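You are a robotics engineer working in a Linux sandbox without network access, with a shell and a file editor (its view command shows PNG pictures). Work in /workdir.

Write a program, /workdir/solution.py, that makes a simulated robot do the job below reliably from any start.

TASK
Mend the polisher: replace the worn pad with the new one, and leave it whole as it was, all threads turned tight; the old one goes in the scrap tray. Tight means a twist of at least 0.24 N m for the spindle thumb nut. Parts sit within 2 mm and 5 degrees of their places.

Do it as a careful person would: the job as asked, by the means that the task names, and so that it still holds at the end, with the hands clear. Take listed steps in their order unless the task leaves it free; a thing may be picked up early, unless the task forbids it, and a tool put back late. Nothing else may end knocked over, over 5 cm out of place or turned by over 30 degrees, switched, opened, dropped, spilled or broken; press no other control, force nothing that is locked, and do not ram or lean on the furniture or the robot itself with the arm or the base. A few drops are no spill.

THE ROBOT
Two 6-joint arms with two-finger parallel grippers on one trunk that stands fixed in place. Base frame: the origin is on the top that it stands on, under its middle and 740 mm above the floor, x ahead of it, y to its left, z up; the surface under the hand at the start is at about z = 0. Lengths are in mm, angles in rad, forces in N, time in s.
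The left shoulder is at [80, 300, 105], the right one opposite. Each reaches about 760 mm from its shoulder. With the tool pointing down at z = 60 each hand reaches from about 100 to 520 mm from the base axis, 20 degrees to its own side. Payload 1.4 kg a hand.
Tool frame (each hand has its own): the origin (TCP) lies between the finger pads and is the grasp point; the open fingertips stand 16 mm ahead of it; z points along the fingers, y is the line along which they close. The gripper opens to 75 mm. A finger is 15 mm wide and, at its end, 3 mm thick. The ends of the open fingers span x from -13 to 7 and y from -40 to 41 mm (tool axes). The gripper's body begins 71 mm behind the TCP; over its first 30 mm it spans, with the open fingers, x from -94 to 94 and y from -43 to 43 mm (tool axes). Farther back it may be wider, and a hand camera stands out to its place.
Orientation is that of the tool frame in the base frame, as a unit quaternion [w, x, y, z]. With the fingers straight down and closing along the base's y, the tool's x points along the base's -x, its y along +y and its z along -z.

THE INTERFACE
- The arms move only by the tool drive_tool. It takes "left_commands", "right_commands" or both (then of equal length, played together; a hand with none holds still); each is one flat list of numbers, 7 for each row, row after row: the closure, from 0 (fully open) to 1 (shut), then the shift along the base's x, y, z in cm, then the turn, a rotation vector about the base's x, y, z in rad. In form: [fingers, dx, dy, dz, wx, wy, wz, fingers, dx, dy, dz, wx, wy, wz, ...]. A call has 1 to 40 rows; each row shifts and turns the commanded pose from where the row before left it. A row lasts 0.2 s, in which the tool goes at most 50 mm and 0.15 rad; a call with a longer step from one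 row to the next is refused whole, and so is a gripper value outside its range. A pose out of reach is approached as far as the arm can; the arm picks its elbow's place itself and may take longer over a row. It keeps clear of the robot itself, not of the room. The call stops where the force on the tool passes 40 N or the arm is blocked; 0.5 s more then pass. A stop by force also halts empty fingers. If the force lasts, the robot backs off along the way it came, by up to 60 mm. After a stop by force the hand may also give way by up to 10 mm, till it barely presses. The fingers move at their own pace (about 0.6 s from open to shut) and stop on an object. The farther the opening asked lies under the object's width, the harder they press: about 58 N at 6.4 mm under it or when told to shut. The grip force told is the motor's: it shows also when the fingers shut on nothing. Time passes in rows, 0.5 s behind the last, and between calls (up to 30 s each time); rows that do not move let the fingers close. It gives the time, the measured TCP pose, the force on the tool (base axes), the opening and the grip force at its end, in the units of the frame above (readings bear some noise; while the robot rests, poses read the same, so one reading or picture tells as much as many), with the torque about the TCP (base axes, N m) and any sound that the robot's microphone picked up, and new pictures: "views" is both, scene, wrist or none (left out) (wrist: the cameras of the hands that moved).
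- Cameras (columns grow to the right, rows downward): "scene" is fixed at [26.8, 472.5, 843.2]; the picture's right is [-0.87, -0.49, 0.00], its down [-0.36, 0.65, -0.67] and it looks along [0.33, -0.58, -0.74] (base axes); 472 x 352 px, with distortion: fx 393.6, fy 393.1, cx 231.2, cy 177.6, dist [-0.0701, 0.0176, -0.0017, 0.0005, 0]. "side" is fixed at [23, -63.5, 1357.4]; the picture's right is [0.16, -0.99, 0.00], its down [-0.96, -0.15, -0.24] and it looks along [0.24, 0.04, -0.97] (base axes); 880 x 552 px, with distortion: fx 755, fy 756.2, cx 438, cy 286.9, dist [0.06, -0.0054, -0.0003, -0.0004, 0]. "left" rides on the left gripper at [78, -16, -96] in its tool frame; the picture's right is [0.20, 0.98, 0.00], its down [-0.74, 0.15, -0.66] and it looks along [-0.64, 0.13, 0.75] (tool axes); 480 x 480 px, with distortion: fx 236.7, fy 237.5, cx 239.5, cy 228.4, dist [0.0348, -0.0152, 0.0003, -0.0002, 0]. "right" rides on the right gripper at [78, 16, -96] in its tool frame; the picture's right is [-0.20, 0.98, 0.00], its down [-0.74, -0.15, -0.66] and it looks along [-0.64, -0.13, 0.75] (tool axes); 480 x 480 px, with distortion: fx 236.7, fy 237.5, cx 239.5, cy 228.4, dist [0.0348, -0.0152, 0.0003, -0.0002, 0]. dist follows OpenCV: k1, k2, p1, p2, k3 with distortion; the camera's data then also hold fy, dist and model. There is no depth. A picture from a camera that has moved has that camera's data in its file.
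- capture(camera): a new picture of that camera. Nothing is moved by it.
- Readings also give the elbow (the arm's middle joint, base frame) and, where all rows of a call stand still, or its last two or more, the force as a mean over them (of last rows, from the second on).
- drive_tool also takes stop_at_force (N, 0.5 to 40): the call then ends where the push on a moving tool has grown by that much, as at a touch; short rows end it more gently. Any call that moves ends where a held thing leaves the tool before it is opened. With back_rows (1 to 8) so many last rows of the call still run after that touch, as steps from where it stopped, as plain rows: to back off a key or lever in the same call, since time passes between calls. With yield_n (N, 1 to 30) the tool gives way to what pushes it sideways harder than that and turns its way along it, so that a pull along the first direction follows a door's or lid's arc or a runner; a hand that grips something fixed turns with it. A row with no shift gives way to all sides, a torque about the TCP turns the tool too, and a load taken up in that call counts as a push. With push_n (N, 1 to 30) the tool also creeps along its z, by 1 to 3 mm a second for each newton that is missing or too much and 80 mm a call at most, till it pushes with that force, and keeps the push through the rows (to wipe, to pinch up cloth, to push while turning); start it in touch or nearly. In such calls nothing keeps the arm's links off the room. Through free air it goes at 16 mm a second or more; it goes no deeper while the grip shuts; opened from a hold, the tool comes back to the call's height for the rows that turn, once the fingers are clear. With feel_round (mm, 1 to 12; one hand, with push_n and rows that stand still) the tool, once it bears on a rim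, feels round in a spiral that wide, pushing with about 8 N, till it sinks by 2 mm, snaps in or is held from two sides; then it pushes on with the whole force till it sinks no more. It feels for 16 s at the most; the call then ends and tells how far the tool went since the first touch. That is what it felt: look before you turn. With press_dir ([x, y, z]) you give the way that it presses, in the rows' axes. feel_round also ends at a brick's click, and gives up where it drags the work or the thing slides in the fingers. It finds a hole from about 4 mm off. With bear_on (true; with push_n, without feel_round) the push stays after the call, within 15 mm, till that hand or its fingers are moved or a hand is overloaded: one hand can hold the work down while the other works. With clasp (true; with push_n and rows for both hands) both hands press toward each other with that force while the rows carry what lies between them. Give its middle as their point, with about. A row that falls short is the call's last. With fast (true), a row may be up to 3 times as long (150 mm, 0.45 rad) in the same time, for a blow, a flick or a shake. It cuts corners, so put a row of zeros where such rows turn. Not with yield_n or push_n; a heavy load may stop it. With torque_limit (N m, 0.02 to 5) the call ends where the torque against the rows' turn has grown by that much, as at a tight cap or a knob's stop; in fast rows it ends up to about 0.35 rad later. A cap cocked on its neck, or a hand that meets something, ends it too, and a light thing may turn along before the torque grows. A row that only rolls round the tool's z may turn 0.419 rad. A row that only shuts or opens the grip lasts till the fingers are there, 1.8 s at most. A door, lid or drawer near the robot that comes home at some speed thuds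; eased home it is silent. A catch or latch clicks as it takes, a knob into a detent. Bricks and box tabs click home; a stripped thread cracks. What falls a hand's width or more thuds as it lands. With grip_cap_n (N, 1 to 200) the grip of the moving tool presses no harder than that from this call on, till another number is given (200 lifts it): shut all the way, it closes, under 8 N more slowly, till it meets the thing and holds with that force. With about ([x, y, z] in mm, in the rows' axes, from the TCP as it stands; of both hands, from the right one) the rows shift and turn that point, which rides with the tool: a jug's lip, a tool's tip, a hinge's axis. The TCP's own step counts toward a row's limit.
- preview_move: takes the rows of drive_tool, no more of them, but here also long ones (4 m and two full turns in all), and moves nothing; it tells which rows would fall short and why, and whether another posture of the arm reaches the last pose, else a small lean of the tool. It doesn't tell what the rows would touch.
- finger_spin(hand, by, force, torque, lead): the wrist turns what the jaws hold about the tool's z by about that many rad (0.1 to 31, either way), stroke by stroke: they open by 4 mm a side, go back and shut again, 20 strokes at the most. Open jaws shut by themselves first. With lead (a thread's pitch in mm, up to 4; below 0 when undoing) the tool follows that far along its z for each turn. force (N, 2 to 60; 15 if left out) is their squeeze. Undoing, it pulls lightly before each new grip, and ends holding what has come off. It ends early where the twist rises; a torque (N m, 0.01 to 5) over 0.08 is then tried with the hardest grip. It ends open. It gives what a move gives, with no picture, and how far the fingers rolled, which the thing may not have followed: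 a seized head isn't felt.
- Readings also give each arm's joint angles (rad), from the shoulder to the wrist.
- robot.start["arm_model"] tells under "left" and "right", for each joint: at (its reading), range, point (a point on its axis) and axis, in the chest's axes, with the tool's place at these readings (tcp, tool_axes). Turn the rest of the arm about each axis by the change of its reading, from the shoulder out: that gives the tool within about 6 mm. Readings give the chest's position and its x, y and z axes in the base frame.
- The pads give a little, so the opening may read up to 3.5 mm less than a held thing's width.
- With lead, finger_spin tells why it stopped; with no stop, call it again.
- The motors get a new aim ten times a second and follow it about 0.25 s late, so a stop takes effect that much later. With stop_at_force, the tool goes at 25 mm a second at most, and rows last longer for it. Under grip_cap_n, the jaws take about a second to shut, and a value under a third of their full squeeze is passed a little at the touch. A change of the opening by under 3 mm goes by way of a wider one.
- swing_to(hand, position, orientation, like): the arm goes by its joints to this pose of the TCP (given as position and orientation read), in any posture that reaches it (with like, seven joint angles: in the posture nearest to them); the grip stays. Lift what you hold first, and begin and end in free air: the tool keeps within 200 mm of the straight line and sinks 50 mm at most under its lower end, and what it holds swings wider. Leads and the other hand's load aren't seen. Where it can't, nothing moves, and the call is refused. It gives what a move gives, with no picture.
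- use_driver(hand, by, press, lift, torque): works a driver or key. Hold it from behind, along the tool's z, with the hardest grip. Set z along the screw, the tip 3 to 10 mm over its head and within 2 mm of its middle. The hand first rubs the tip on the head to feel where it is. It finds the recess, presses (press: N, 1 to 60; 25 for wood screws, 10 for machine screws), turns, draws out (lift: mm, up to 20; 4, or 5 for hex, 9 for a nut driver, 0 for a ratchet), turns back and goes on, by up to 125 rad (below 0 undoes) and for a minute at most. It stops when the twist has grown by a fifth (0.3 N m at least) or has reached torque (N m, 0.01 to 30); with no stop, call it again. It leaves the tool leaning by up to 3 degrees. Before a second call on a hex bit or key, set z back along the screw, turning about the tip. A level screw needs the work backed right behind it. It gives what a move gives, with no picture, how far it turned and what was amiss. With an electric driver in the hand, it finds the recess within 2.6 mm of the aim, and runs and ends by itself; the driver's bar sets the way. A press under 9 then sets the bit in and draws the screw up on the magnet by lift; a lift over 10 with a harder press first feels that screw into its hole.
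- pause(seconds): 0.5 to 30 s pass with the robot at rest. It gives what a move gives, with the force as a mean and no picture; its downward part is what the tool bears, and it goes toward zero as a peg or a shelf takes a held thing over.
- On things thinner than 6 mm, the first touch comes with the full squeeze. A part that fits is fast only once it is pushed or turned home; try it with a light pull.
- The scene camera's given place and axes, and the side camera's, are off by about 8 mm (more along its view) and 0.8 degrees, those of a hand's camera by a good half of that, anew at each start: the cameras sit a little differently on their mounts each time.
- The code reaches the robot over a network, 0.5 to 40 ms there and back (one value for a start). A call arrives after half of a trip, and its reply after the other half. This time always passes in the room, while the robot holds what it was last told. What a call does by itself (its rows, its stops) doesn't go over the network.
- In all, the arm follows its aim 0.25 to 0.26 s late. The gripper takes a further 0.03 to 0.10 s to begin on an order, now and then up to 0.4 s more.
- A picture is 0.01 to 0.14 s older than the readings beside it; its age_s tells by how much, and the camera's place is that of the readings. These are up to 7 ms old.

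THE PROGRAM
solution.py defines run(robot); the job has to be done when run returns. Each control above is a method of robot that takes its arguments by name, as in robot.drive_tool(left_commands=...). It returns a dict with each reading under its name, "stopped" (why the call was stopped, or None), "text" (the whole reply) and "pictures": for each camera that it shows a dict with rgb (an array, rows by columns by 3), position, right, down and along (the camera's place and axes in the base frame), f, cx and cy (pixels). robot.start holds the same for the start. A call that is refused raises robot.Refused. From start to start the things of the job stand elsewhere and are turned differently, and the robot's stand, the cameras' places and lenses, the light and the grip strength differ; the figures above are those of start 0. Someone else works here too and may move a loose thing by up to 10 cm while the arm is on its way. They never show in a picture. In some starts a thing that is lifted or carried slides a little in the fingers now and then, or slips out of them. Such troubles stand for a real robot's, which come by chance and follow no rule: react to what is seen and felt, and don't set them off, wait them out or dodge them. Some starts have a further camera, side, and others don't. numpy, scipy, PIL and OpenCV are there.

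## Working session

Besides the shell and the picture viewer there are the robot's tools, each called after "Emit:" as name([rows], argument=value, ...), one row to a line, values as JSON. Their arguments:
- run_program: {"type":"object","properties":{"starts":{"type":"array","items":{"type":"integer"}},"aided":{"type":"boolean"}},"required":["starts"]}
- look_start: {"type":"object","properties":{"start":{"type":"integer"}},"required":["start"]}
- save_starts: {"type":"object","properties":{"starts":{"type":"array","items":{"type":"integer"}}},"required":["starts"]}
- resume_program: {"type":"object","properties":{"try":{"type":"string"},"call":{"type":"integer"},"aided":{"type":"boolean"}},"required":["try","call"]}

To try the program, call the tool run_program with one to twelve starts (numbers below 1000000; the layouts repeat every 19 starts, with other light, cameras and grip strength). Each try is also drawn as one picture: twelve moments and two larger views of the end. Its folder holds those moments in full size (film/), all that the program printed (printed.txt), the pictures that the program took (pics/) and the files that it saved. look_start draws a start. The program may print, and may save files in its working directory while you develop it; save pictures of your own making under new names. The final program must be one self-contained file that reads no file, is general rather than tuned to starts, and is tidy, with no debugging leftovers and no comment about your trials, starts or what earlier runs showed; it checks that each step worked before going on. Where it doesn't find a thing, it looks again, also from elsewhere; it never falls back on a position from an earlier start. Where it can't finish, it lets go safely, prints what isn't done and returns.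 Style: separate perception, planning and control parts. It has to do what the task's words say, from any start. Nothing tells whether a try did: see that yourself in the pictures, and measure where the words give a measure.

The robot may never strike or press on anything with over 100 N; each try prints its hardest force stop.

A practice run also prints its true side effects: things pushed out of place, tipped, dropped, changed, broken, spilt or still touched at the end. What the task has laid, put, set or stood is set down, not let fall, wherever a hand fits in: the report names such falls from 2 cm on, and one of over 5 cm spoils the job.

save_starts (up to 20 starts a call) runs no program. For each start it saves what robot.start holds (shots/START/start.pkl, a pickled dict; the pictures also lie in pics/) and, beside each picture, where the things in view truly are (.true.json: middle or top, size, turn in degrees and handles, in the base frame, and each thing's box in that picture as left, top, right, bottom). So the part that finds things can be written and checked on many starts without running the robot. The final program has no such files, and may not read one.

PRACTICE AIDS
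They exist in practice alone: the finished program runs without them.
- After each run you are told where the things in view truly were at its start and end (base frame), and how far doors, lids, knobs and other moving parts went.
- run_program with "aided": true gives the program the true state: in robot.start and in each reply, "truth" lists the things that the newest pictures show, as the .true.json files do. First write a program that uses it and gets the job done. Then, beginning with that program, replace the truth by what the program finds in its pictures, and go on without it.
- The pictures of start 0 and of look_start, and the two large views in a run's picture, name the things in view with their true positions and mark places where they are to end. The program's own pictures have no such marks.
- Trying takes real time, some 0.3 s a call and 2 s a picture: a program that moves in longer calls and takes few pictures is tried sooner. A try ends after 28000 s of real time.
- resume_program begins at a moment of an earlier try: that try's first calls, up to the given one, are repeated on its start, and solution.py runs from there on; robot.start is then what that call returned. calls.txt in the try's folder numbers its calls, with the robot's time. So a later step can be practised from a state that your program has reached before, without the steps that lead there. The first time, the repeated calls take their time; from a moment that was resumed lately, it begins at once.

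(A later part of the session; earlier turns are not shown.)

```bash
cd /workdir; ls; ls runs; wc -l src/*.py dev/*.py
```

```text
dev
pics
runs
shots
solution.py
src
start0
002_start1
003_start1
004_start1
005_start17
005_start3
005_start6
005_start9
006_start1
007_start1
007_start10
007_start4
   136 src/a_geometry.py
    41 src/b_models.py
   329 src/c_perception.py
    86 src/d_tracker.py
   216 src/e_planning.py
   138 src/f_control.py
   375 src/g_job.py
     5 dev/build.py
    20 dev/e1.py
    15 dev/e2.py
    24 dev/e3.py
    16 dev/e4.py
    38 dev/e5.py
    30 dev/kin.py
    33 dev/lib0.py
    63 dev/lib1.py
    14 dev/mont.py
   157 dev/p1.py
    76 dev/spy.py
    23 dev/t1.py
    38 dev/t2.py
    15 dev/t3.py
    65 dev/t4.py
    21 dev/t5.py
    52 dev/t6.py
    12 dev/t7.py
    67 dev/t8.py
    16 dev/t9.py
    12 dev/u1.py
    32 dev/u2.py
    22 dev/u3.py
    24 dev/u4.py
    49 dev/vis0.py
  2260 total
```

```bash
cd /workdir; cat src/a_geometry.py src/b_models.py
```

```text
"""Replace the worn pad of a spindle polisher.

Perception fits outline models to the pictures, planning picks hands and hand
postures, control moves the arms, and the job strings the checked steps together.
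Lengths are in mm, angles in rad; a pose is a 4 x 4 matrix.
"""
from collections import namedtuple
from functools import cached_property

import cv2
import numpy as np
from scipy.ndimage import gaussian_filter1d
from scipy.spatial.transform import Rotation

# =============================================================================
# Geometry
# =============================================================================

UP = np.array([0.0, 0.0, 1.0])
FLAT = np.array([1.0, 1.0, 0.0])


def rotation(vector):
    return cv2.Rodrigues(np.array(vector, float))[0]


def rotation_vector(matrix):
    return Rotation.from_matrix(matrix).as_rotvec()


def pose(position=(0, 0, 0), axes=np.eye(3)):
    result = np.eye(4)
    result[:3, :3], result[:3, 3] = axes, position
    return result


def upright(position, yaw=0.0):
    return pose(position, rotation(UP * yaw))


def inverse(frame):
    return pose(-frame[:3, 3] @ frame[:3, :3], frame[:3, :3].T)


def raised(frame, height):
    return pose(frame[:3, 3] + UP * height, frame[:3, :3])


def carry(frame, points):
    return np.asarray(points, float) @ frame[:3, :3].T + frame[:3, 3]


def nudge(frame, step):
    """Shift a pose by step[:3] and turn it about its own origin by step[3:]."""
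    return pose(frame[:3, 3] + step[:3], rotation(step[3:]) @ frame[:3, :3])


def step_between(first, second):
    return np.r_[second[:3, 3] - first[:3, 3], rotation_vector(second[:3, :3] @ first[:3, :3].T)]


def length(vectors):
    return np.linalg.norm(vectors, axis=-1)


def unit(vectors):
    return vectors / np.maximum(length(vectors), 1e-9)[..., None]


def bearing(vector):
    return np.arctan2(vector[1], vector[0])


def spread(*sigmas):
    return np.diag(np.square(np.array(sigmas, float)))


def circle(count):
    angle = np.arange(count) * 2 * np.pi / count
    return np.c_[np.cos(angle), np.sin(angle), np.zeros(count)]


def grid(*axes):
    return np.stack(np.meshgrid(*axes, indexing="ij"), -1).reshape(-1, len(axes))


def around(reach, pitch):
    """Evenly spaced offsets from -reach to reach, zero among them."""
    return np.arange(-(reach // pitch), reach // pitch + 1) * pitch


class Chain:
    """Kinematics of one arm, for single sets of joint angles or whole batches."""

    def __init__(self, start, side):
        model = {key: np.array(value, float) for key, value in start["arm_model"][side].items()}
        chest = pose(start["chest position"], np.transpose(start["chest axes"]))
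        self.live = length(model["axis"]) > 0.5
        self.home, self.limits = model["at"][self.live], model["range"][self.live]
        self.points = carry(chest, model["point"][self.live])
        self.axes = unit(model["axis"][self.live] @ chest[:3, :3].T)
        self.tool = chest @ pose(model["tcp"], Rotation.from_matrix(model["tool_axes"].T).as_matrix())
        self.base = self.points[0] * FLAT

    def forward(self, angles):
        """The tool's pose and its Jacobian."""
        frame = np.broadcast_to(np.eye(4), angles.shape[:-1] + (4, 4))
        origins, axes = [], []
        for point, axis, angle in zip(self.points, self.axes, np.moveaxis(angles - self.home, -1, 0)):
            origins.append(frame[..., :3, :3] @ point + frame[..., :3, 3])
            axes.append(frame[..., :3, :3] @ axis)
            twist = np.zeros((4, 4))
            twist[:3, :3] = np.cross(np.eye(3), axis)
            twist[:3, 3] = -twist[:3, :3] @ point
            frame = frame @ (np.eye(4) + np.multiply.outer(np.sin(angle), twist)
                             + np.multiply.outer(1 - np.cos(angle), twist @ twist))
        frame = frame @ self.tool
        origins, axes = np.stack(origins, -2), np.stack(axes, -2)
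        return frame, np.concatenate([np.cross(axes, frame[..., None, :3, 3] - origins), axes], -1).swapaxes(-1, -2)

    def backward(self, frames):
        """Joint angles for a batch of poses, whatever the limits; NaN where the arm is too short."""
        angles = np.tile(self.home, (len(frames), 1))
        angles[:, 0] += bearing((frames[:, :3, 3] - self.base).T) - bearing(self.points[3] - self.base)
        weights = np.array([1, 1, 1, 200, 200, 200.0])
        for _ in range(25):
            reached, jacobian = self.forward(angles)
            error = np.c_[frames[:, :3, 3] - reached[:, :3, 3],
                          rotation_vector(frames[:, :3, :3] @ reached[:, :3, :3].swapaxes(1, 2))] * weights
            if length(error).max() < 0.01:
                break
            jacobian = jacobian * weights[:, None]
            transposed = jacobian.swapaxes(1, 2)
            change = (transposed @ np.linalg.solve(jacobian @ transposed + 25 * np.eye(6), error[..., None]))[..., 0]
            angles = angles + change / np.maximum(1, np.abs(change).max(1, keepdims=True) / 0.4)
        return np.where(length(error)[:, None] < 0.5, angles, np.nan)


# =============================================================================
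# Shapes and colours of the things
# =============================================================================

GREEN, WARM, DARK, ANY = range(4)  # what changes across an edge
Paint = namedtuple("Paint", "hue hue_range saturation value")
Block = namedtuple("Block", "name half top paint")


class Part(namedtuple("Part", "name profile seat cue paint")):
    """A round part: (radius, height) corners from its foot up, and the height of its foot on the spindle."""

    @property
    def radius(self):
        return max(radius for radius, _ in self.profile)

    @property
    def height(self):
        return self.profile[-1][1]


TABLE_PAINT = Paint(0, 180, (0, 0.22), (55, 400))
HOUSING = Block("polisher", (65, 65), 51.5, Paint(122, 28, (0.2, 1), (25, 400)))
TRAY = Block("scrap tray", (60, 55), 30, Paint(0, 16, (0.45, 1), (25, 400)))
NEIGHBOUR = Block("neighbouring appliance", (45, 45), 100, Paint(186, 20, (0.35, 1), (20, 400)))

PAD_PROFILE = ((22.7, 0), (26.1, 3.4), (26.1, 22.4), (23.5, 25))
NEW_PAD = Part("new pad", PAD_PROFILE, 68, WARM, Paint(49, 12, (0.62, 1), (90, 400)))
WORN_PAD = Part("worn pad", PAD_PROFILE, 68, WARM, Paint(36, 16, (0.28, 0.8), (15, 150)))
FLANGE = Part("clamp flange", ((17.9, 0), (17.9, 9)), 93, ANY, Paint(0, 180, (0, 0.3), (30, 400)))
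NUT = Part("thumb nut", ((15.5, 0), (15.5, 14)), 102, DARK, Paint(0, 180, (0, 1), (0, 95)))

HOUSING_ROUND, COLLAR_RADIUS = 8.2, 34.0
SPINDLE_TIP, THREAD_TOP, THREAD_PITCH = 116.0, 109.0, 1.25
BORE_RADIUS, BOARD_TOP, TRAY_FLOOR = 5.0, 8.0, 4.0

FULL_OPENING = 75.0
FINGERTIP = np.array([1.0, 0.0, 16.0])
FINGER = np.array([(-41.4, 1.2, -25), (-7.7, 0, 16), (5.3, 0, 16), (5.3, 2.8, 16), (5.5, 7.5, -11), (5.6, 20.3, -42)])
```

```bash
cd /workdir; cat src/c_perception.py src/d_tracker.py
```

```text
# =============================================================================
# Perception
# =============================================================================

Edges = namedtuple("Edges", "points tangents outwards cue sign")
Fit = namedtuple("Fit", "step information share")


class Picture:
    """A white-balanced picture with its lens, its camera's pose and a mask of what the gripper leaves open."""

    def __init__(self, data):
        rgb = data["rgb"].astype(np.float32)
        sample = rgb[::4, ::4].reshape(-1, 3)
        top = sample.max(1)
        grey = sample[(top > np.median(top)) & (top < 250) & (sample.min(1) > 0.7 * top)]
        self.rgb = rgb * (160 / np.median(grey, 0)) if len(grey) > 100 else rgb
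        self.focal = np.array([data["f"], data.get("fy", data["f"])])
        self.centre = np.array([data["cx"], data["cy"]])
        self.lens = np.array(data.get("dist", np.zeros(5)), float)
        axes = np.array([data["right"], data["down"], data["along"]]).T
        self.camera = pose(data["position"], Rotation.from_matrix(axes).as_matrix())
        self.open = np.pad(np.ones(np.subtract(rgb.shape[:2], 8), np.uint8), 4)

    @cached_property
    def hsv(self):
        return cv2.cvtColor(cv2.GaussianBlur(self.rgb, (0, 0), 0.8), cv2.COLOR_RGB2HSV)

    @cached_property
    def cues(self):
        red, green, blue = cv2.split(self.rgb)
        return np.stack([green - (red + blue) / 2, red - blue, -self.rgb.max(2)], -1)

    @cached_property
    def grain(self):
        """The direction of edges as a doubled angle, fading where there is no edge."""
        smooth = cv2.GaussianBlur(np.log(self.rgb + 20), (0, 0), 1.5)
        down, right = np.gradient(smooth, axis=(0, 1))
        return ((right + 1j * down) ** 2).sum(2) / ((right ** 2 + down ** 2).sum(2) + 6e-4)

    def painted(self, paint):
        hue, saturation, value = cv2.split(self.hsv)
        return ((np.abs((hue - paint.hue + 180) % 360 - 180) <= paint.hue_range)
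                & (saturation >= paint.saturation[0]) & (saturation <= paint.saturation[1])
                & (value >= paint.value[0]) & (value <= paint.value[1]))

    def project(self, points):
        """Pixels of points given in the camera's frame."""
        depth = np.maximum(points[..., 2], 0.3 * length(points))
        x, y = points[..., 0] / depth, points[..., 1] / depth
        k1, k2, p1, p2, k3 = self.lens
        r2 = x * x + y * y
        capped = np.minimum(r2, 2.5)
        gain = 1 + capped * (k1 + capped * (k2 + capped * k3))
        return np.stack([x * gain + 2 * p1 * x * y + p2 * (r2 + 2 * x * x),
                         y * gain + p1 * (r2 + 2 * y * y) + 2 * p2 * x * y], -1) * self.focal + self.centre

    def pixels(self, points):
        """Pixels of points given in the base frame."""
        return self.project(carry(inverse(self.camera), points))

    def read(self, layer, pixels):
        at = np.clip(np.rint(pixels), 0, np.array(layer.shape[1::-1]) - 1).astype(int)
        return layer[at[..., 1], at[..., 0]]

    def without(self, covers):
        """The open mask less the given convex point sets (in the camera's frame)."""
        hidden = np.zeros_like(self.open)
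        for cover in covers:
            cv2.fillConvexPoly(hidden, cv2.convexHull(np.rint(self.project(cover)).astype(np.int32)), 1)
        return self.open * (1 - cv2.dilate(hidden, np.ones((5, 5), np.uint8)))

    def visible(self, edges, frame, covers=()):
        return select(edges, self.read(self.without(covers), self.project(carry(frame, edges.points))) > 0)

    def trace(self, edges, frame):
        """Pixels of model edges and their outward normals in the picture."""
        points = carry(frame, edges.points)
        pixels = self.project(points)
        along = unit(self.project(points + 0.1 * edges.tangents @ frame[:3, :3].T) - pixels)
        normals = along[:, ::-1] * [1, -1]
        out = self.project(points + 0.1 * edges.outwards @ frame[:3, :3].T) - pixels
        return pixels, normals * np.where((normals * out).sum(1) < 0, -1, 1)[:, None]

    def search(self, edges, pixels, normals, reach):
        """How far along each normal the real edge lies, and how plain it is."""
        steps = np.arange(-reach - 2, reach + 2.01, 0.5)
        across = np.array([-1.2, 0, 1.2])[:, None, None, None] * (normals[:, ::-1] * [1, -1])[:, None]
        where = (pixels[:, None] + steps[:, None] * normals[:, None] + across).astype(np.float32)
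        colours = cv2.remap(self.rgb, where.reshape(-1, len(steps), 2), None, cv2.INTER_LINEAR,
                            borderMode=cv2.BORDER_REPLICATE).reshape(3, len(pixels), len(steps), 3).mean(0)
        colours = np.concatenate([colours, colours.max(2, keepdims=True)], 2)
        red, green, blue, top = np.moveaxis(-2 * gaussian_filter1d(colours, 1.5, axis=1, order=1), 2, 0)
        slopes = np.stack([green - (red + blue) / 2, red - blue, -top, np.sqrt((red ** 2 + green ** 2 + blue ** 2) / 3)])
        rows = np.arange(len(pixels))
        slope = slopes[edges.cue, rows] * edges.sign[:, None]
        peaks = (slope[:, 1:-1] >= slope[:, :-2]) & (slope[:, 1:-1] > slope[:, 2:]) & (np.abs(steps[1:-1]) <= reach)
        merit = peaks * slope[:, 1:-1] * np.exp(-0.5 * (steps[1:-1] / reach) ** 2)
        best = merit.argmax(1) + 1
        a, b, c = (slope[rows, best + k] for k in (-1, 0, 1))
        offsets = steps[best] + 0.25 * (a - c) / np.minimum(a - 2 * b + c, -1e-6)
        found = merit.max(1) > 2.5
        return np.where(found, offsets, 0), found * np.minimum(b / 8, 1)


# ---- Outline models; `frame` is always the thing's pose in the camera's frame ----

def edges_of(points, tangents, outwards, cue, sign=1):
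    ones = np.ones((len(points), 1))
    return Edges(points, tangents * ones, outwards * ones, np.full(len(points), cue), np.full(len(points), sign))


def join(groups):
    return Edges(*(np.concatenate(field) for field in zip(*groups)))


def select(edges, keep):
    return Edges(*(field[keep] for field in edges))


def eye_of(frame):
    return inverse(frame)[:3, 3]


def ring_edges(radius, z, cue, sign=1, count=48):
    out = circle(count)
    return edges_of(out * radius + UP * z, np.cross(UP, out), out, cue, sign)


def part_outline(part, eye, foot=0.0):
    """Silhouette of a round part whose foot is at the given height."""
    line = np.array([(0, 0), *part.profile, (0, part.height)], float) + [0, foot]
    faces = unit(np.diff(line, axis=0))[:, ::-1] * [1, -1]
    groups = []
    for k, (radius, z) in enumerate(line[1:-1]):
        ring = ring_edges(radius, z, part.cue)
        lower, upper = (ring.outwards * face[0] + UP * face[1] for face in faces[k:k + 2])
        sight = eye - ring.points
        groups.append(select(ring._replace(outwards=lower + upper), (sight * lower).sum(1) * (sight * upper).sum(1) < 0))
    for low, high, face in zip(line[1:-2], line[2:-1], faces[1:-1]):
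        cosine = (low @ face - eye[2] * face[1]) / (face[0] * length(eye[:2]) + 1e-9)
        if abs(cosine) < 1:
            share = np.linspace(0, 1, int(length(high - low) / 3) + 2)[1:-1, None]
            for side in (-1, 1):
                out = rotation(UP * (bearing(eye) + side * np.arccos(cosine)))[:, 0]
                a, b = out * low[0] + UP * low[1], out * high[0] + UP * high[1]
                groups.append(edges_of(a + share * (b - a), unit(b - a), out * face[0] + UP * face[1], part.cue))
    return join(groups)


def part_points(part, foot=0.0):
    return np.vstack([circle(24) * radius + UP * (z + foot) for radius, z in part.profile])


def housing_outline(eye):
    """The far edges of the housing's top and the near rim of its collar."""
    groups = []
    inner = HOUSING.half[0] - HOUSING_ROUND
    for out in circle(4):
        if eye @ out < HOUSING.half[0] - 3:
            along = np.cross(UP, out)
            axis = out * inner + UP * (HOUSING.top - HOUSING_ROUND)
            sight = eye - axis - along * (eye @ along)
            sine = HOUSING_ROUND / length(sight)
            normal = unit(sight) * sine + np.cross(along, unit(sight)) * np.sqrt(1 - sine ** 2)
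            points = axis + normal * HOUSING_ROUND + np.outer(np.linspace(-inner, inner, 24), along)
            groups.append(edges_of(points, along, normal, GREEN))
    collar = ring_edges(COLLAR_RADIUS, HOUSING.top, GREEN, -1, 64)
    return join(groups + [select(collar, collar.outwards @ unit(eye * FLAT) > -0.2)])


def finger_outline(width):
    groups = []
    for side in (-1, 1):
        corners = (FINGER + [0, width / 2, 0]) * [1, side, 1]
        outs = np.array([(-1, 0, 1), (0, -side, 0.5), (1, 0, 1), (0, side, 0), (0, side, 0)])
        for a, b, out, count in zip(corners, corners[1:], outs, (12, 8, 5, 12, 6)):
            groups.append(edges_of(a + np.outer(np.linspace(0.2, 0.8, count), b - a), unit(b - a), out, DARK))
    return join(groups)


def gripper_covers(width):
    """Convex pieces of the gripper that its own camera sees, in the tool's frame."""
    tip = np.vstack([FINGER[:5], (5.5, 0, -11)])
    root = np.vstack([FINGER[[0, 4, 5]], (-75, 0, -58), (5.6, 0, -58), (5.6, 30, -58)])
    fingers = [(piece + [0, width / 2, 0]) * [1, side, 1] for side in (-1, 1) for piece in (tip, root)]
    return fingers + [grid([-100, 6], [-68, 68], [-58, -110])]


# ---- Fitting and finding ----

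def fit_outline(picture, outline, place, prior, start, reaches):
    """Find the step with which outline(place(step)) lies on the picture's edges; prior is its covariance."""
    step, stiffness = np.array(start, float), np.linalg.inv(prior)
    probes = np.diag([1e-2] * 3 + [1e-4] * 3)
    for reach in reaches:
        frame = place(step)
        edges = outline(frame)
        if len(edges.points) < 12:
            return Fit(np.zeros(6), np.zeros((6, 6)), 0.0)
        pixels, normals = picture.trace(edges, frame)
        offsets, strength = picture.search(edges, pixels, normals, reach)
        slopes = np.stack([((picture.project(carry(place(step + probe), edges.points)) - pixels) * normals).sum(1)
                           / probe.sum() for probe in probes], 1)
        change, scale = np.zeros(6), max(0.4, reach / 6)
        for k in range(8):
            misses = offsets - slopes @ change
            weights = strength / (1 + (misses / (scale * max(1, 4 - k))) ** 2) / (2 * scale) ** 2
            information = slopes.T @ (slopes * weights[:, None])
            change = np.linalg.solve(information + stiffness, slopes.T @ (weights * offsets) - stiffness @ step)
        step = step + change
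    return Fit(step, information, np.mean((np.abs(misses) < 0.9) & (strength > 0)))


def shift_scores(picture, edges, frame, shifts):
    """How well the edges match the picture when shifted by each of the given numbers of pixels."""
    pixels, normals = picture.trace(edges, frame)
    inside, outside = (picture.read(picture.cues, pixels + side * 2.5 * normals + shifts[:, None]) for side in (-1, 1))
    contrast = (inside - outside)[:, np.arange(len(pixels)), edges.cue] * edges.sign
    return np.clip(contrast / 25, -1, 1).mean(1)


def fit_mount(pictures, widths, stated):
    """The camera's true pose in the tool's frame, from the outline of the fingers in its pictures."""
    outlines = [finger_outline(width) for width in widths]
    shifts = grid(around(27, 1.5), around(27, 1.5))
    depths = around(15, 3)
    scores = [sum(shift_scores(picture, edges, inverse(stated @ pose(UP * depth)), shifts)
                  for picture, edges in zip(pictures, outlines)) for depth in depths]
    row, column = np.unravel_index(np.argmax(scores), np.shape(scores))
    aside = -shifts[column] * carry(inverse(stated), FINGERTIP)[2] / pictures[0].focal
    start = np.r_[stated[:3, :3] @ np.r_[aside, depths[row]], 0, 0, 0]
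    prior = spread(5, 5, 5, 0.008, 0.008, 0.008)
    fits = [fit_outline(picture, lambda frame, edges=edges: edges, lambda step: inverse(nudge(stated, step)),
                        prior, start, (5, 3, 2, 2)) for picture, edges in zip(pictures, outlines)]
    steps = [fit.step for fit in fits if fit.share >= max(other.share for other in fits) - 0.08]
    return nudge(stated, np.mean(steps, 0))


def block_scores(picture, paint, block, places):
    """How well a box's silhouette bounds the painted pixels, for rows of x, y, yaw."""
    turns = places[:, 2:] + np.arange(4) * np.pi / 2
    out = np.stack([np.cos(turns), np.sin(turns), 0 * turns], -1)
    half = np.tile(block.half, 2)
    middles = (places * FLAT)[:, None] + out * half[:, None]
    far = ((picture.camera[:3, 3] - middles) * out).sum(-1) < 0
    along = np.cross(UP, out) * np.roll(half, 1)[:, None]
    points = (middles + UP * block.top * far[..., None]) + np.multiply.outer(np.linspace(-0.8, 0.8, 7), along)
    score = 0
    for gap in (3, 9):
        inner, outer = picture.pixels(points - gap * out), picture.pixels(points + gap * out)
        seen = picture.read(picture.open, inner) * picture.read(picture.open, outer)
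        score = score + ((picture.read(paint, inner) * 1.0 - picture.read(paint, outer)) * seen).mean((0, 2)) / 2
    return score


def find_blocks(picture, block):
    """Candidates (score, [x, y, yaw]) for a box that stands on the table."""
    paint = picture.painted(block.paint)
    xs, ys = np.arange(30, 620, 4.0), np.arange(-520, 460, 4.0)
    cells = grid(xs, ys, [block.top / 2])
    pixels = picture.pixels(cells)
    plan = (picture.read(paint, pixels) * picture.read(picture.open, pixels)).reshape(len(xs), len(ys))
    count, labels = cv2.connectedComponents(cv2.morphologyEx(plan, cv2.MORPH_OPEN, np.ones((3, 3), np.uint8)))
    found = []
    for label in range(1, count):
        blob = cells[labels.ravel() == label]
        if len(blob) * 16 > 0.8 * np.prod(block.half):
            place = blob.mean(0) * FLAT
            for reach, pitch, turn, notch in ((48, 6, 1.5, 0.2), (6, 2, 0.16, 0.04)):
                places = place + grid(around(reach, pitch), around(reach, pitch), around(turn, notch))
                scores = block_scores(picture, paint, block, places)
                place = places[scores.argmax()]
            found.append((scores.max(), place))
    return found


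def part_scores(picture, part, feet):
    """How much the picture looks like the part standing with its foot at each of the given points."""
    out = circle(20)
    far = ((picture.camera[:3, 3] - feet) @ out.T < part.radius)[..., None]
    (low_radius, low), (high_radius, high) = part.profile[len(part.profile) // 2 - 1:][:2]
    rings = [picture.pixels(feet[:, None] + out * radius + UP * z) for radius, z in ((low_radius, low), (high_radius, high))]
    tangents = [np.roll(ring, 1, 1) - np.roll(ring, -1, 1) for ring in rings]
    pixels, tangent = np.where(far, *rings[::-1]), unit(np.where(far, *tangents[::-1])) @ [1, 1j]
    edge = -(picture.read(picture.grain, pixels) * np.conj(tangent) ** 2).real * picture.read(picture.open, pixels)
    face = picture.pixels(feet[:, None] + out[::2] * 0.65 * part.radius + UP * part.height)
    return edge.mean(1) * picture.read(picture.painted(part.paint), face).mean(1)


def fit_part(picture, part, frame, prior, reaches):
    """Fit a round part near the pose `frame` (in the base frame); the step is in the part's own axes."""
    def outline(seen):
        edges = part_outline(part, eye_of(seen))
        if part is FLANGE:
            rim = ring_edges(part.radius - 0.5, part.height, ANY)
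            edges = join([edges, select(rim, rim.outwards @ unit(eye_of(seen) * FLAT) > 0.5)])
        return picture.visible(edges, seen)

    seen = inverse(picture.camera) @ frame
    fit = fit_outline(picture, outline, lambda step: seen @ nudge(np.eye(4), step), prior, np.zeros(6), reaches)
    return frame @ nudge(np.eye(4), fit.step), fit.share


def find_part(picture, part, feet):
    """The foot of the part, if it stands at about one of the given points, else None."""
    feet = feet[picture.read(picture.open, picture.pixels(feet + UP * part.height)) > 0]
    scores = part_scores(picture, part, feet) if len(feet) else np.zeros(1)
    best, merit = None, 0.0
    for _ in range(3):
        if scores.max() < 0.35:
            break
        foot, score = feet[scores.argmax()], scores.max()
        prior = spread(5, 5, 4 if part is NEW_PAD else 0.6, 0.015, 0.015, 0.001)
        frame, share = fit_part(picture, part, pose(foot), prior, (5, 3, 2, 2))
        if share > 0.55 and score * share > merit:
            best, merit = frame[:3, 3], score * share
        scores[length(feet - foot) < part.radius] = 0
    return best


def looks_bare(picture, spots, radius):
    """Whether the table is seen, with nothing on it, all around each spot."""
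    offsets = grid(around(radius, 5), around(radius, 5), [0])
    pixels = picture.pixels(spots[:, None] + offsets[length(offsets) <= radius])
    plain = picture.painted(TABLE_PAINT) & (np.abs(picture.grain) < 0.75) & (picture.open > 0)
    return picture.read(plain, pixels).mean(1) > 0.98


class Tracker:
    """Kalman filter for the polisher's place and for how far the joints truly are from their readings.

    The state holds x, y and yaw of the polisher, then for each arm six lasting and six passing joint offsets.
    """

    LASTING = np.radians([1.2, 1.2, 1.2, 3.0, 3.0, 3.0])
    PASSING = np.radians([0.15, 0.12, 0.12, 0.2, 0.2, 0.2])
    SLOTS = {"left": np.arange(3, 15), "right": np.arange(15, 27)}

    def __init__(self, start):
        self.chains = {side: Chain(start, side) for side in self.SLOTS}
        self.state = np.zeros(27)
        self.covariance = spread(0, 0, 0, *np.tile(np.r_[self.LASTING, self.PASSING], 2))
        self.angles, self.read, self.mounts = {}, {}, {}
        self.note(start)
        for side in self.SLOTS:
            self.mounts[side] = inverse(self.read[side]) @ Picture(start["pictures"][side]).camera

    def note(self, reading):
        """Take in new readings; what was known of the passing offsets fades as an arm moves."""
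        for side, slots in self.SLOTS.items():
            angles = np.array(reading[f"{side}_joint angles"])[self.chains[side].live]
            travel = length(angles - self.angles.get(side, angles))
            kept, fade = np.exp(-travel / 0.4), np.ones(27)
            fade[slots[6:]] = kept
            self.state *= fade
            self.covariance *= np.outer(fade, fade)
            self.covariance[slots, slots] += self.PASSING[np.arange(12) % 6] ** 2 * np.repeat([0.3 * travel, 1 - kept ** 2], 6)
            turn = Rotation.from_quat(np.roll(reading[f"{side}_orientation"], -1))
            self.angles[side], self.read[side] = angles, pose(reading[f"{side}_position"], turn.as_matrix())

    def guess_polisher(self, place):
        self.state[:3] = place
        self.covariance[:3], self.covariance[:, :3] = 0, 0
        self.covariance[:3, :3] = spread(40, 40, 0.2)

    def offsets(self, side, angles, change=0):
        """True less read joint angles in the given postures."""
        return (self.state + change)[self.SLOTS[side]].reshape(2, 6).sum(0)

    def polisher(self, change=0):
        place = (self.state + change)[:3]
        return upright(place * FLAT, place[2])

    def tool(self, side, change=0):
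        """The true pose of a tool."""
        angles = self.angles[side]
        read, true = self.chains[side].forward(np.array([angles, angles + self.offsets(side, angles, change)]))[0]
        return true @ inverse(read) @ self.read[side]

    def observe(self, picture, side, covers):
        """Refine the state by a hand camera's picture of the housing; covers are in the polisher's frame."""
        tool, jacobian = self.chains[side].forward(self.angles[side] + self.offsets(side, self.angles[side]))
        slope = np.zeros((6, 27))
        slope[:, self.SLOTS[side]] = np.tile(jacobian, 2)
        slope[0, 0] = slope[1, 1] = -1
        slope[:, 2] = -np.r_[np.cross(UP, tool[:3, 3] - self.polisher()[:3, 3]), UP]
        prior = slope @ self.covariance @ slope.T + spread(0.15, 0.15, 0.15, 0.001, 0.001, 0.001)
        gain = self.covariance @ slope.T @ np.linalg.inv(prior)

        def place(step):
            return inverse(self.tool(side, gain @ step) @ self.mounts[side]) @ self.polisher(gain @ step)

        def outline(frame):
            return picture.visible(housing_outline(eye_of(frame)), frame, [carry(frame, cover) for cover in covers])

        def starts():
            if np.trace(prior[:3, :3]) < 10 ** 2:
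                yield np.zeros(6), (9, 6, 4, 3, 2, 2)
            for _, seen in sorted(find_blocks(picture, HOUSING), key=lambda found: length((found[1] - self.state[:3])[:2])):
                apart = seen - self.state[:3]
                apart[2] = (apart[2] + np.pi / 4) % (np.pi / 2) - np.pi / 4
                yield slope[:, :3] @ apart, (14, 12, 9, 6, 4, 3, 2, 2)

        for start, reaches in starts():
            fit = fit_outline(picture, outline, place, prior, start, reaches)
            if fit.share > 0.75 and fit.step @ np.linalg.solve(prior, fit.step) < 150:
                posterior = np.linalg.inv(np.linalg.inv(prior) + fit.information / 2)
                self.state = self.state + gain @ fit.step
                self.covariance = self.covariance - gain @ (prior - posterior) @ gain.T
                picture.camera = self.tool(side) @ self.mounts[side]
                return True
        return False
```

```bash
cd /workdir; cat src/e_planning.py src/f_control.py
```

```text
# =============================================================================
# Planning
# =============================================================================

Solid = namedtuple("Solid", "frame half radius top hollow")
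Transfer = namedtuple("Transfer", "cost side hold source_yaw goal goal_yaw")
Stroke = namedtuple("Stroke", "cost side hold yaws")

SIDES = ("right", "left")
TILTS = (0.0, 0.1, 0.2, 0.32, 0.45, 0.6)
CARRY_HEIGHT, LOOK_HEIGHT = 127.0, 160.0
SHELF_TOP, LEAFLET_LEAN = 170.0, 0.73

HAND_POINTS = np.vstack([
    grid(np.linspace(-100, 6, 8), np.linspace(-68, 68, 10), [-58]),
    grid([-100, -47, 6], [-68, 0, 68], [-80]),
    circle(8) * 33 + [-44, 0, -115],
    grid([20, 45], [-12, 12], [-95]),
    grid([68, 87, 106], [-32, -11, 11, 32], [-88, -126]),
])
WRIST_POINTS = np.vstack([circle(8)[:, [2, 0, 1]] * 33 + [x, 0, -165] for x in (-135, -90)])


def finger_points(width):
    corners = np.vstack([FINGER[[1, 3, 4, 5]], (-20, 4, 0), (-41, 6, -25), (-60, 12, -45), (5.5, 14, -26)])
    return np.vstack([(corners + [0, width / 2, 0]) * [1, side, 1] for side in (-1, 1)])


def opening_for(part):
    return min(FULL_OPENING, 2 * part.radius + 22)


def hold_for(tilt, rise):
    """A part's pose in the tool's frame, with the fingers pointing outward by tilt and ending rise above its foot."""
    axes = rotation([0, -tilt, 0]) @ np.diag([-1.0, 1.0, -1.0])
    corner = (FINGER[2, 0] - FINGERTIP[0]) * np.sin(tilt)
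    return inverse(pose(UP * (rise + corner) - axes @ FINGERTIP, axes))


def tool_for(hold, foot, yaw):
    return upright(foot, yaw) @ inverse(hold)


def at_height(foot, height):
    return foot * FLAT + UP * height


class Room:
    """What the hands keep clear of. The shelf may begin right behind the farthest thing of the job."""

    def __init__(self, bases):
        self.solids, self.depths = {}, {}
        self.put("trunk foot", (0, 0, 0), radius=58, top=85)
        self.put("trunk", (0, 0, 0), radius=32, top=1000)
        for side, base in bases.items():
            self.put(f"{side} shoulder", base, radius=55, top=300)

    def put(self, name, position, yaw=0.0, half=(0, 0), radius=0, top=0, hollow=False):
        self.solids[name] = Solid(inverse(upright(position * FLAT, yaw)), np.array(half), radius, top, hollow)

    @property
    def shelf(self):
        return max([330.0, *self.depths.values()])

    def distances(self, points, without=()):
        """How far each point is from the nearest obstacle."""
        nearest = self.shelf + LEAFLET_LEAN * np.maximum(points[..., 2] - SHELF_TOP, 0) - points[..., 0]
        for name, solid in self.solids.items():
            if name not in without:
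                excess = np.abs(carry(solid.frame, points)[..., :2]) - solid.half
                aside = length(np.maximum(excess, 0)) + np.minimum(excess.max(-1), 0) - solid.radius
                aside, above = np.abs(aside) if solid.hollow else aside, points[..., 2] - solid.top
                gap = np.hypot(np.maximum(aside, 0), np.maximum(above, 0)) + np.minimum(np.maximum(aside, above), 0)
                nearest = np.minimum(nearest, gap)
        return nearest


class Planner:
    """Chooses hands, postures and paths that keep within the joints' ranges and clear of the room."""

    def __init__(self, tracker):
        self.tracker = tracker
        self.room = Room({side: chain.base for side, chain in tracker.chains.items()})

    def joints(self, side, frames):
        return self.tracker.chains[side].backward(np.array(frames))

    def slack(self, side, angles):
        """How far the joints are from their nearest stop; the elbow also keeps away from being straight."""
        low, high = self.tracker.chains[side].limits.T
        read = angles - self.tracker.offsets(side, angles)
        return np.nan_to_num(np.minimum(read - low - [0, 0, 0.25, 0, 0, 0], high - read), nan=-1).min(-1)

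    def clearance(self, side, angles, near_points, without=()):
        """Least distance from the room of the hand, the wrist and the given points (fingers, load) of the tool."""
        chain = self.tracker.chains[side]
        tools, wrists = (chain.forward(np.nan_to_num(angles) * [1, 1, 1, 1, 1, roll])[0] for roll in (1, 0))
        hand, wrist, near = (points @ frames[..., :3, :3].swapaxes(-1, -2) + frames[..., None, :3, 3] for frames, points
                             in ((tools, HAND_POINTS), (wrists, WRIST_POINTS), (tools, near_points)))
        body = np.concatenate([hand, wrist], -2)
        return np.minimum(np.minimum(self.room.distances(body), body[..., 2]).min(-1),
                          self.room.distances(near, without).min(-1))

    def costs(self, side, hold, foot, yaws, width, without=()):
        """For each yaw, the cost of moving straight up and down over a foot; infinite where it can't be done."""
        top = max(CARRY_HEIGHT, foot[2])
        heights = np.linspace(foot[2], top, 2 + int((top - foot[2]) / 30))
        angles = self.joints(side, [tool_for(hold, at_height(foot, z), yaw) for yaw in yaws for z in heights])
        angles = angles.reshape(len(yaws), len(heights), 6)
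        slack = self.slack(side, angles).min(1)
        costs = np.full(len(yaws), np.inf)
        able = slack > 0.05
        if able.any():
            gap = self.clearance(side, angles[able], finger_points(width), without).min(1)
            costs[able] = np.where(gap < 5, np.inf, 3 * np.maximum(1 - gap / 25, 0) ** 2
                                   + np.maximum(1 - slack[able] / 0.2, 0) ** 2 + 0.15 * np.abs(angles[able, 0, 5]))
        return costs

    def yaws(self, side, foot, pitch):
        return bearing(foot - self.tracker.chains[side].base) + around(2.05, pitch)

    def best_yaw(self, side, hold, foot, width, without=()):
        yaws = self.yaws(side, foot, 0.2)
        costs = self.costs(side, hold, foot, yaws, width, without)
        return costs.min(), yaws[costs.argmin()]

    def best_goal(self, side, hold, part, goals):
        """Cost, foot and yaw for the best of the goals; earlier ones are preferred."""
        best = (np.inf, None, None)
        for rank, goal in enumerate(goals):
            if 0.1 * rank < best[0] - 0.2:
                cost, yaw = self.best_yaw(side, hold, goal, 2 * part.radius + 12, self.touched(part, goal))
                best = min(best, (cost + 0.1 * rank, goal, yaw), key=lambda option: option[0])
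        return best

    def touched(self, part, foot):
        """The solids that the fingers are meant to come close to when they hold the part there."""
        on_spindle = length((foot - self.tracker.polisher()[:3, 3])[:2]) < 10
        return (part.name, "stack" if on_spindle else "board")

    def transfer(self, part, source, goals, tilt_cost, sides=SIDES):
        """The best way for one hand to take the part from its place to one of the goals, or None."""
        best = Transfer(np.inf, *[None] * 5)
        for tilt in TILTS:
            for side in sides:
                hold = hold_for(tilt, 2.0 if part.height < 20 else 9.0)
                cost = tilt_cost * tilt
                if cost < best.cost:
                    pick_cost, source_yaw = self.best_yaw(side, hold, source, opening_for(part), self.touched(part, source))
                    if cost + pick_cost < best.cost:
                        put_cost, goal, goal_yaw = self.best_goal(side, hold, part, goals)
                        if cost + pick_cost + put_cost < best.cost:
                            best = Transfer(cost + pick_cost + put_cost, side, hold, source_yaw, goal, goal_yaw)
        return best if best.side else None

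    def stroke(self):
        """The hand, hold and range of yaw with which the nut is turned best, or None."""
        foot = at_height(self.tracker.polisher()[:3, 3], NUT.seat)
        options = []
        for side in SIDES:
            yaws = self.yaws(side, foot, 0.1)
            for tilt in TILTS:
                hold = hold_for(tilt, 3.0)
                able = self.costs(side, hold, foot, yaws, opening_for(NUT), ("stack",)) < 1.8
                bounds = np.flatnonzero(np.diff(np.r_[0, able, 0])).reshape(-1, 2)
                options += [Stroke(3 * tilt + 6 / (yaws[end - 1] - yaws[first]), side, hold, yaws[first:end])
                            for first, end in bounds if end - first > 5]
        return min(options, key=lambda option: option.cost, default=None)

    def rest(self, side):
        """The tool's pose when the arm is drawn back out of the way."""
        base = self.tracker.chains[side].base
        return tool_for(hold_for(0.5, 0), base + (175, np.sign(base[1]) * 25, LOOK_HEIGHT), np.sign(base[1]) * 0.14)

    def viewpoint(self, side, spot, turn=0.0):
        """A pose high above the things from which the hand's camera sees the spot, or None."""
        base = self.tracker.chains[side].base
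        away = (spot - base) * FLAT
        for short in (0, 40, 80, 120, 160, 200):
            for tilt in (0.3, 0.45):
                foot, hold = at_height(spot - short * unit(away), LOOK_HEIGHT), hold_for(tilt, 0)
                yaw = bearing(away) + turn
                if self.costs(side, hold, foot, [yaw], FULL_OPENING)[0] < 0.6:
                    return tool_for(hold, foot, yaw)
        return None

    def line(self, side, first, last):
        """Joint angles along a straight line of the tool."""
        step = step_between(first, last)
        return self.joints(side, [nudge(first, step * share) for share in np.linspace(0, 1, 3 + int(length(step) / 12))])

    def swing(self, side, first, last, near_points):
        """Joint angles from one raised posture to another, drawn in on the way as far as the room asks."""
        middle = (first + last) / 2
        tucked = np.r_[middle[0], self.joints(side, [self.rest(side)])[0, 1:5], middle[5]]
        share = np.linspace(0, 1, 25)[:, None]
        paths = [first + share * (last - first) + 4 * share * (1 - share) * pull * (tucked - middle)
                 for pull in (0, 0.15, 0.3, 0.5, 0.75, 1)]
        gaps = self.clearance(side, np.array(paths), near_points)
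        wanted = min(14, gaps[0, 0] - 1, gaps[0, -1] - 1)
        return paths[np.minimum(gaps.min(1), wanted).argmax()]

    def free_spots(self, part, pictures):
        """Places on bare table around the polisher, the near and roomy ones first."""
        middle = self.tracker.polisher()[:3, 3]
        spots = grid(np.arange(130, self.room.shelf - 45, 15.0), np.arange(-270, 271, 15.0), [0.0])
        spots = spots[self.room.distances(spots) > part.radius + 18]
        spots = spots[np.any([looks_bare(picture, spots, part.radius + 14) for picture in pictures], 0)]
        crowding = np.maximum(part.radius + 55 - self.room.distances(spots), 0)
        chosen = []
        for spot in spots[np.argsort(length(spots - middle) + 2 * crowding)]:
            if len(chosen) < 14 and all(length(spot - other) > 35 for other in chosen):
                chosen.append(spot)
        return chosen


# =============================================================================
# Control
# =============================================================================

class Mishap(Exception):
    """A step went wrong in a way that a fresh look and another attempt may mend."""


class Unfinished(Exception):
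    """The job can't be taken any further."""


class Arm:
    """Moves one hand by true poses: paths of joint angles become rows of commands."""

    RUN_UP = np.array([0.018, -0.02, -0.035, 0.035, 0.035, 0.035])
    GRIP_FORCE = 30

    def __init__(self, robot, planner, side):
        self.robot, self.planner, self.tracker, self.side = robot, planner, planner.tracker, side
        self.chain = self.tracker.chains[side]
        self.reading = robot.start
        self.closure = 0.0
        self.load = self.hold = self.aim = None

    @property
    def pose(self):
        return self.tracker.tool(self.side)

    @property
    def width(self):
        return self.reading[f"{self.side}_width"]

    @property
    def foot(self):
        """Where the foot of the held part is."""
        return (self.pose @ self.hold)[:3, 3]

    @property
    def aimed(self):
        """The pose that the hand strives for: its own, unless it bears on something."""
        return self.pose if self.aim is None else self.aim

    def grips(self, part):
        return abs(self.width + 0.7 - 2 * part.radius) < 2.2

    def drive(self, steps, closure=None, **options):
        """Play rows of [shift, turn]; fail on a stop that wasn't asked for and on a lost load."""
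        self.closure = self.closure if closure is None else closure
        rows = [[self.closure, *step[:3] / 10, *step[3:]] for step in np.array(steps, float)]
        for first in range(0, len(rows), 40):
            commands = {f"{self.side}_commands": [float(value) for value in np.ravel(rows[first:first + 40])]}
            self.reading = self.robot.drive_tool(**commands, **options)
            self.tracker.note(self.reading)
            if self.load and self.width < 2 * self.load.radius - 5:
                lost, self.load, self.aim = self.load, None, None
                raise Mishap(f"the {lost.name} slipped out of the fingers")
            if self.reading["stopped"]:
                self.aim = None
                if "torque_limit" in options:
                    return
                raise Mishap(f"the {self.side} arm was stopped: {self.reading['stopped']}")

    def rows(self, path, shift=42.0, turn=0.14):
        """Rows that follow a path of true joint angles, easing in and out, at most shift and turn a row."""
        if np.isnan(path).any():
            raise Mishap(f"the {self.side} arm doesn't reach that far")
        read = path - self.tracker.offsets(self.side, path)
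        frames = self.chain.forward(read)[0]
        steps = np.array([step_between(a, b) for a, b in zip(frames, frames[1:])])
        covered = np.r_[0, np.cumsum(np.maximum(length(steps[:, :3]) / shift, length(steps[:, 3:]) / turn) + 1e-9)]
        count = int(np.ceil(covered[-1] + 1.35))
        pace = np.minimum(1, np.minimum(0.6 + np.arange(count), 0.3 + 0.4 * np.arange(count)[::-1]))
        marks = np.r_[0, np.cumsum(pace)] / pace.sum() * covered[-1]
        frames = self.chain.forward(np.stack([np.interp(marks, covered, joint) for joint in read.T], 1))[0]
        return [step_between(a, b) for a, b in zip(frames, frames[1:])]

    def move(self, target, shift=42.0, bearing_on=False):
        """Go straight to a pose. A hand that bears on something keeps striving for it."""
        rows = self.rows(self.planner.line(self.side, self.aimed, target), shift)
        self.aim = target if bearing_on else None
        self.drive(rows)

    def settle(self, target, tolerance=0.6, tries=3):
        """Come to a pose from above, each joint from its usual side, so that friction and play repeat themselves."""
        for _ in range(tries):
            first, last = self.planner.joints(self.side, [self.aimed, target])
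            self.aim = None
            over = last + self.RUN_UP
            self.drive(self.rows(np.linspace(first, over, 5)) + self.rows(np.linspace(over, last, 3), 9.0))
            if self.miss(target) < tolerance:
                return

    def miss(self, target):
        step = step_between(self.pose, target)
        return length(step * [1, 1, 0.6, 40, 40, 15])

    def rise(self):
        """Go straight up till the fingertips and the load clear everything on the table."""
        lowest = carry(self.aimed, [self.hold[:3, 3] if self.load else FINGERTIP])[0, 2]
        if lowest < CARRY_HEIGHT - 4:
            self.move(raised(self.aimed, CARRY_HEIGHT - lowest))

    def swing(self, target):
        """Go from one raised pose to another."""
        near = finger_points(self.width)
        if self.load:
            near = np.vstack([near, carry(self.hold, part_points(self.load))])
        first, last = self.planner.joints(self.side, [self.aimed, target])
        self.aim = None
        self.drive(self.rows(self.planner.swing(self.side, first, last, near)))

    def press_down(self, depth):
        """Aim lower by depth; how much of it the hand was kept from going."""
        target = raised(self.aimed, -depth)
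        self.move(target, 6.0, bearing_on=True)
        return self.pose[2, 3] - target[2, 3]

    def open(self, width=FULL_OPENING):
        self.load = None
        if abs(self.width - width) > 2:
            self.drive([np.zeros(6)], 1 - width / FULL_OPENING)

    def shut(self, force=GRIP_FORCE):
        self.drive([np.zeros(6)], 1.0, grip_cap_n=force)

    def picture(self):
        """A picture from the hand's camera, placed by the tracker, with the gripper masked."""
        picture = Picture(self.robot.capture(camera=self.side)["pictures"][self.side])
        return self.place(picture)

    def place(self, picture):
        mount = self.tracker.mounts[self.side]
        picture.open = picture.without([carry(inverse(mount), cover) for cover in gripper_covers(self.width)])
        picture.camera = self.pose @ mount
        return picture
```

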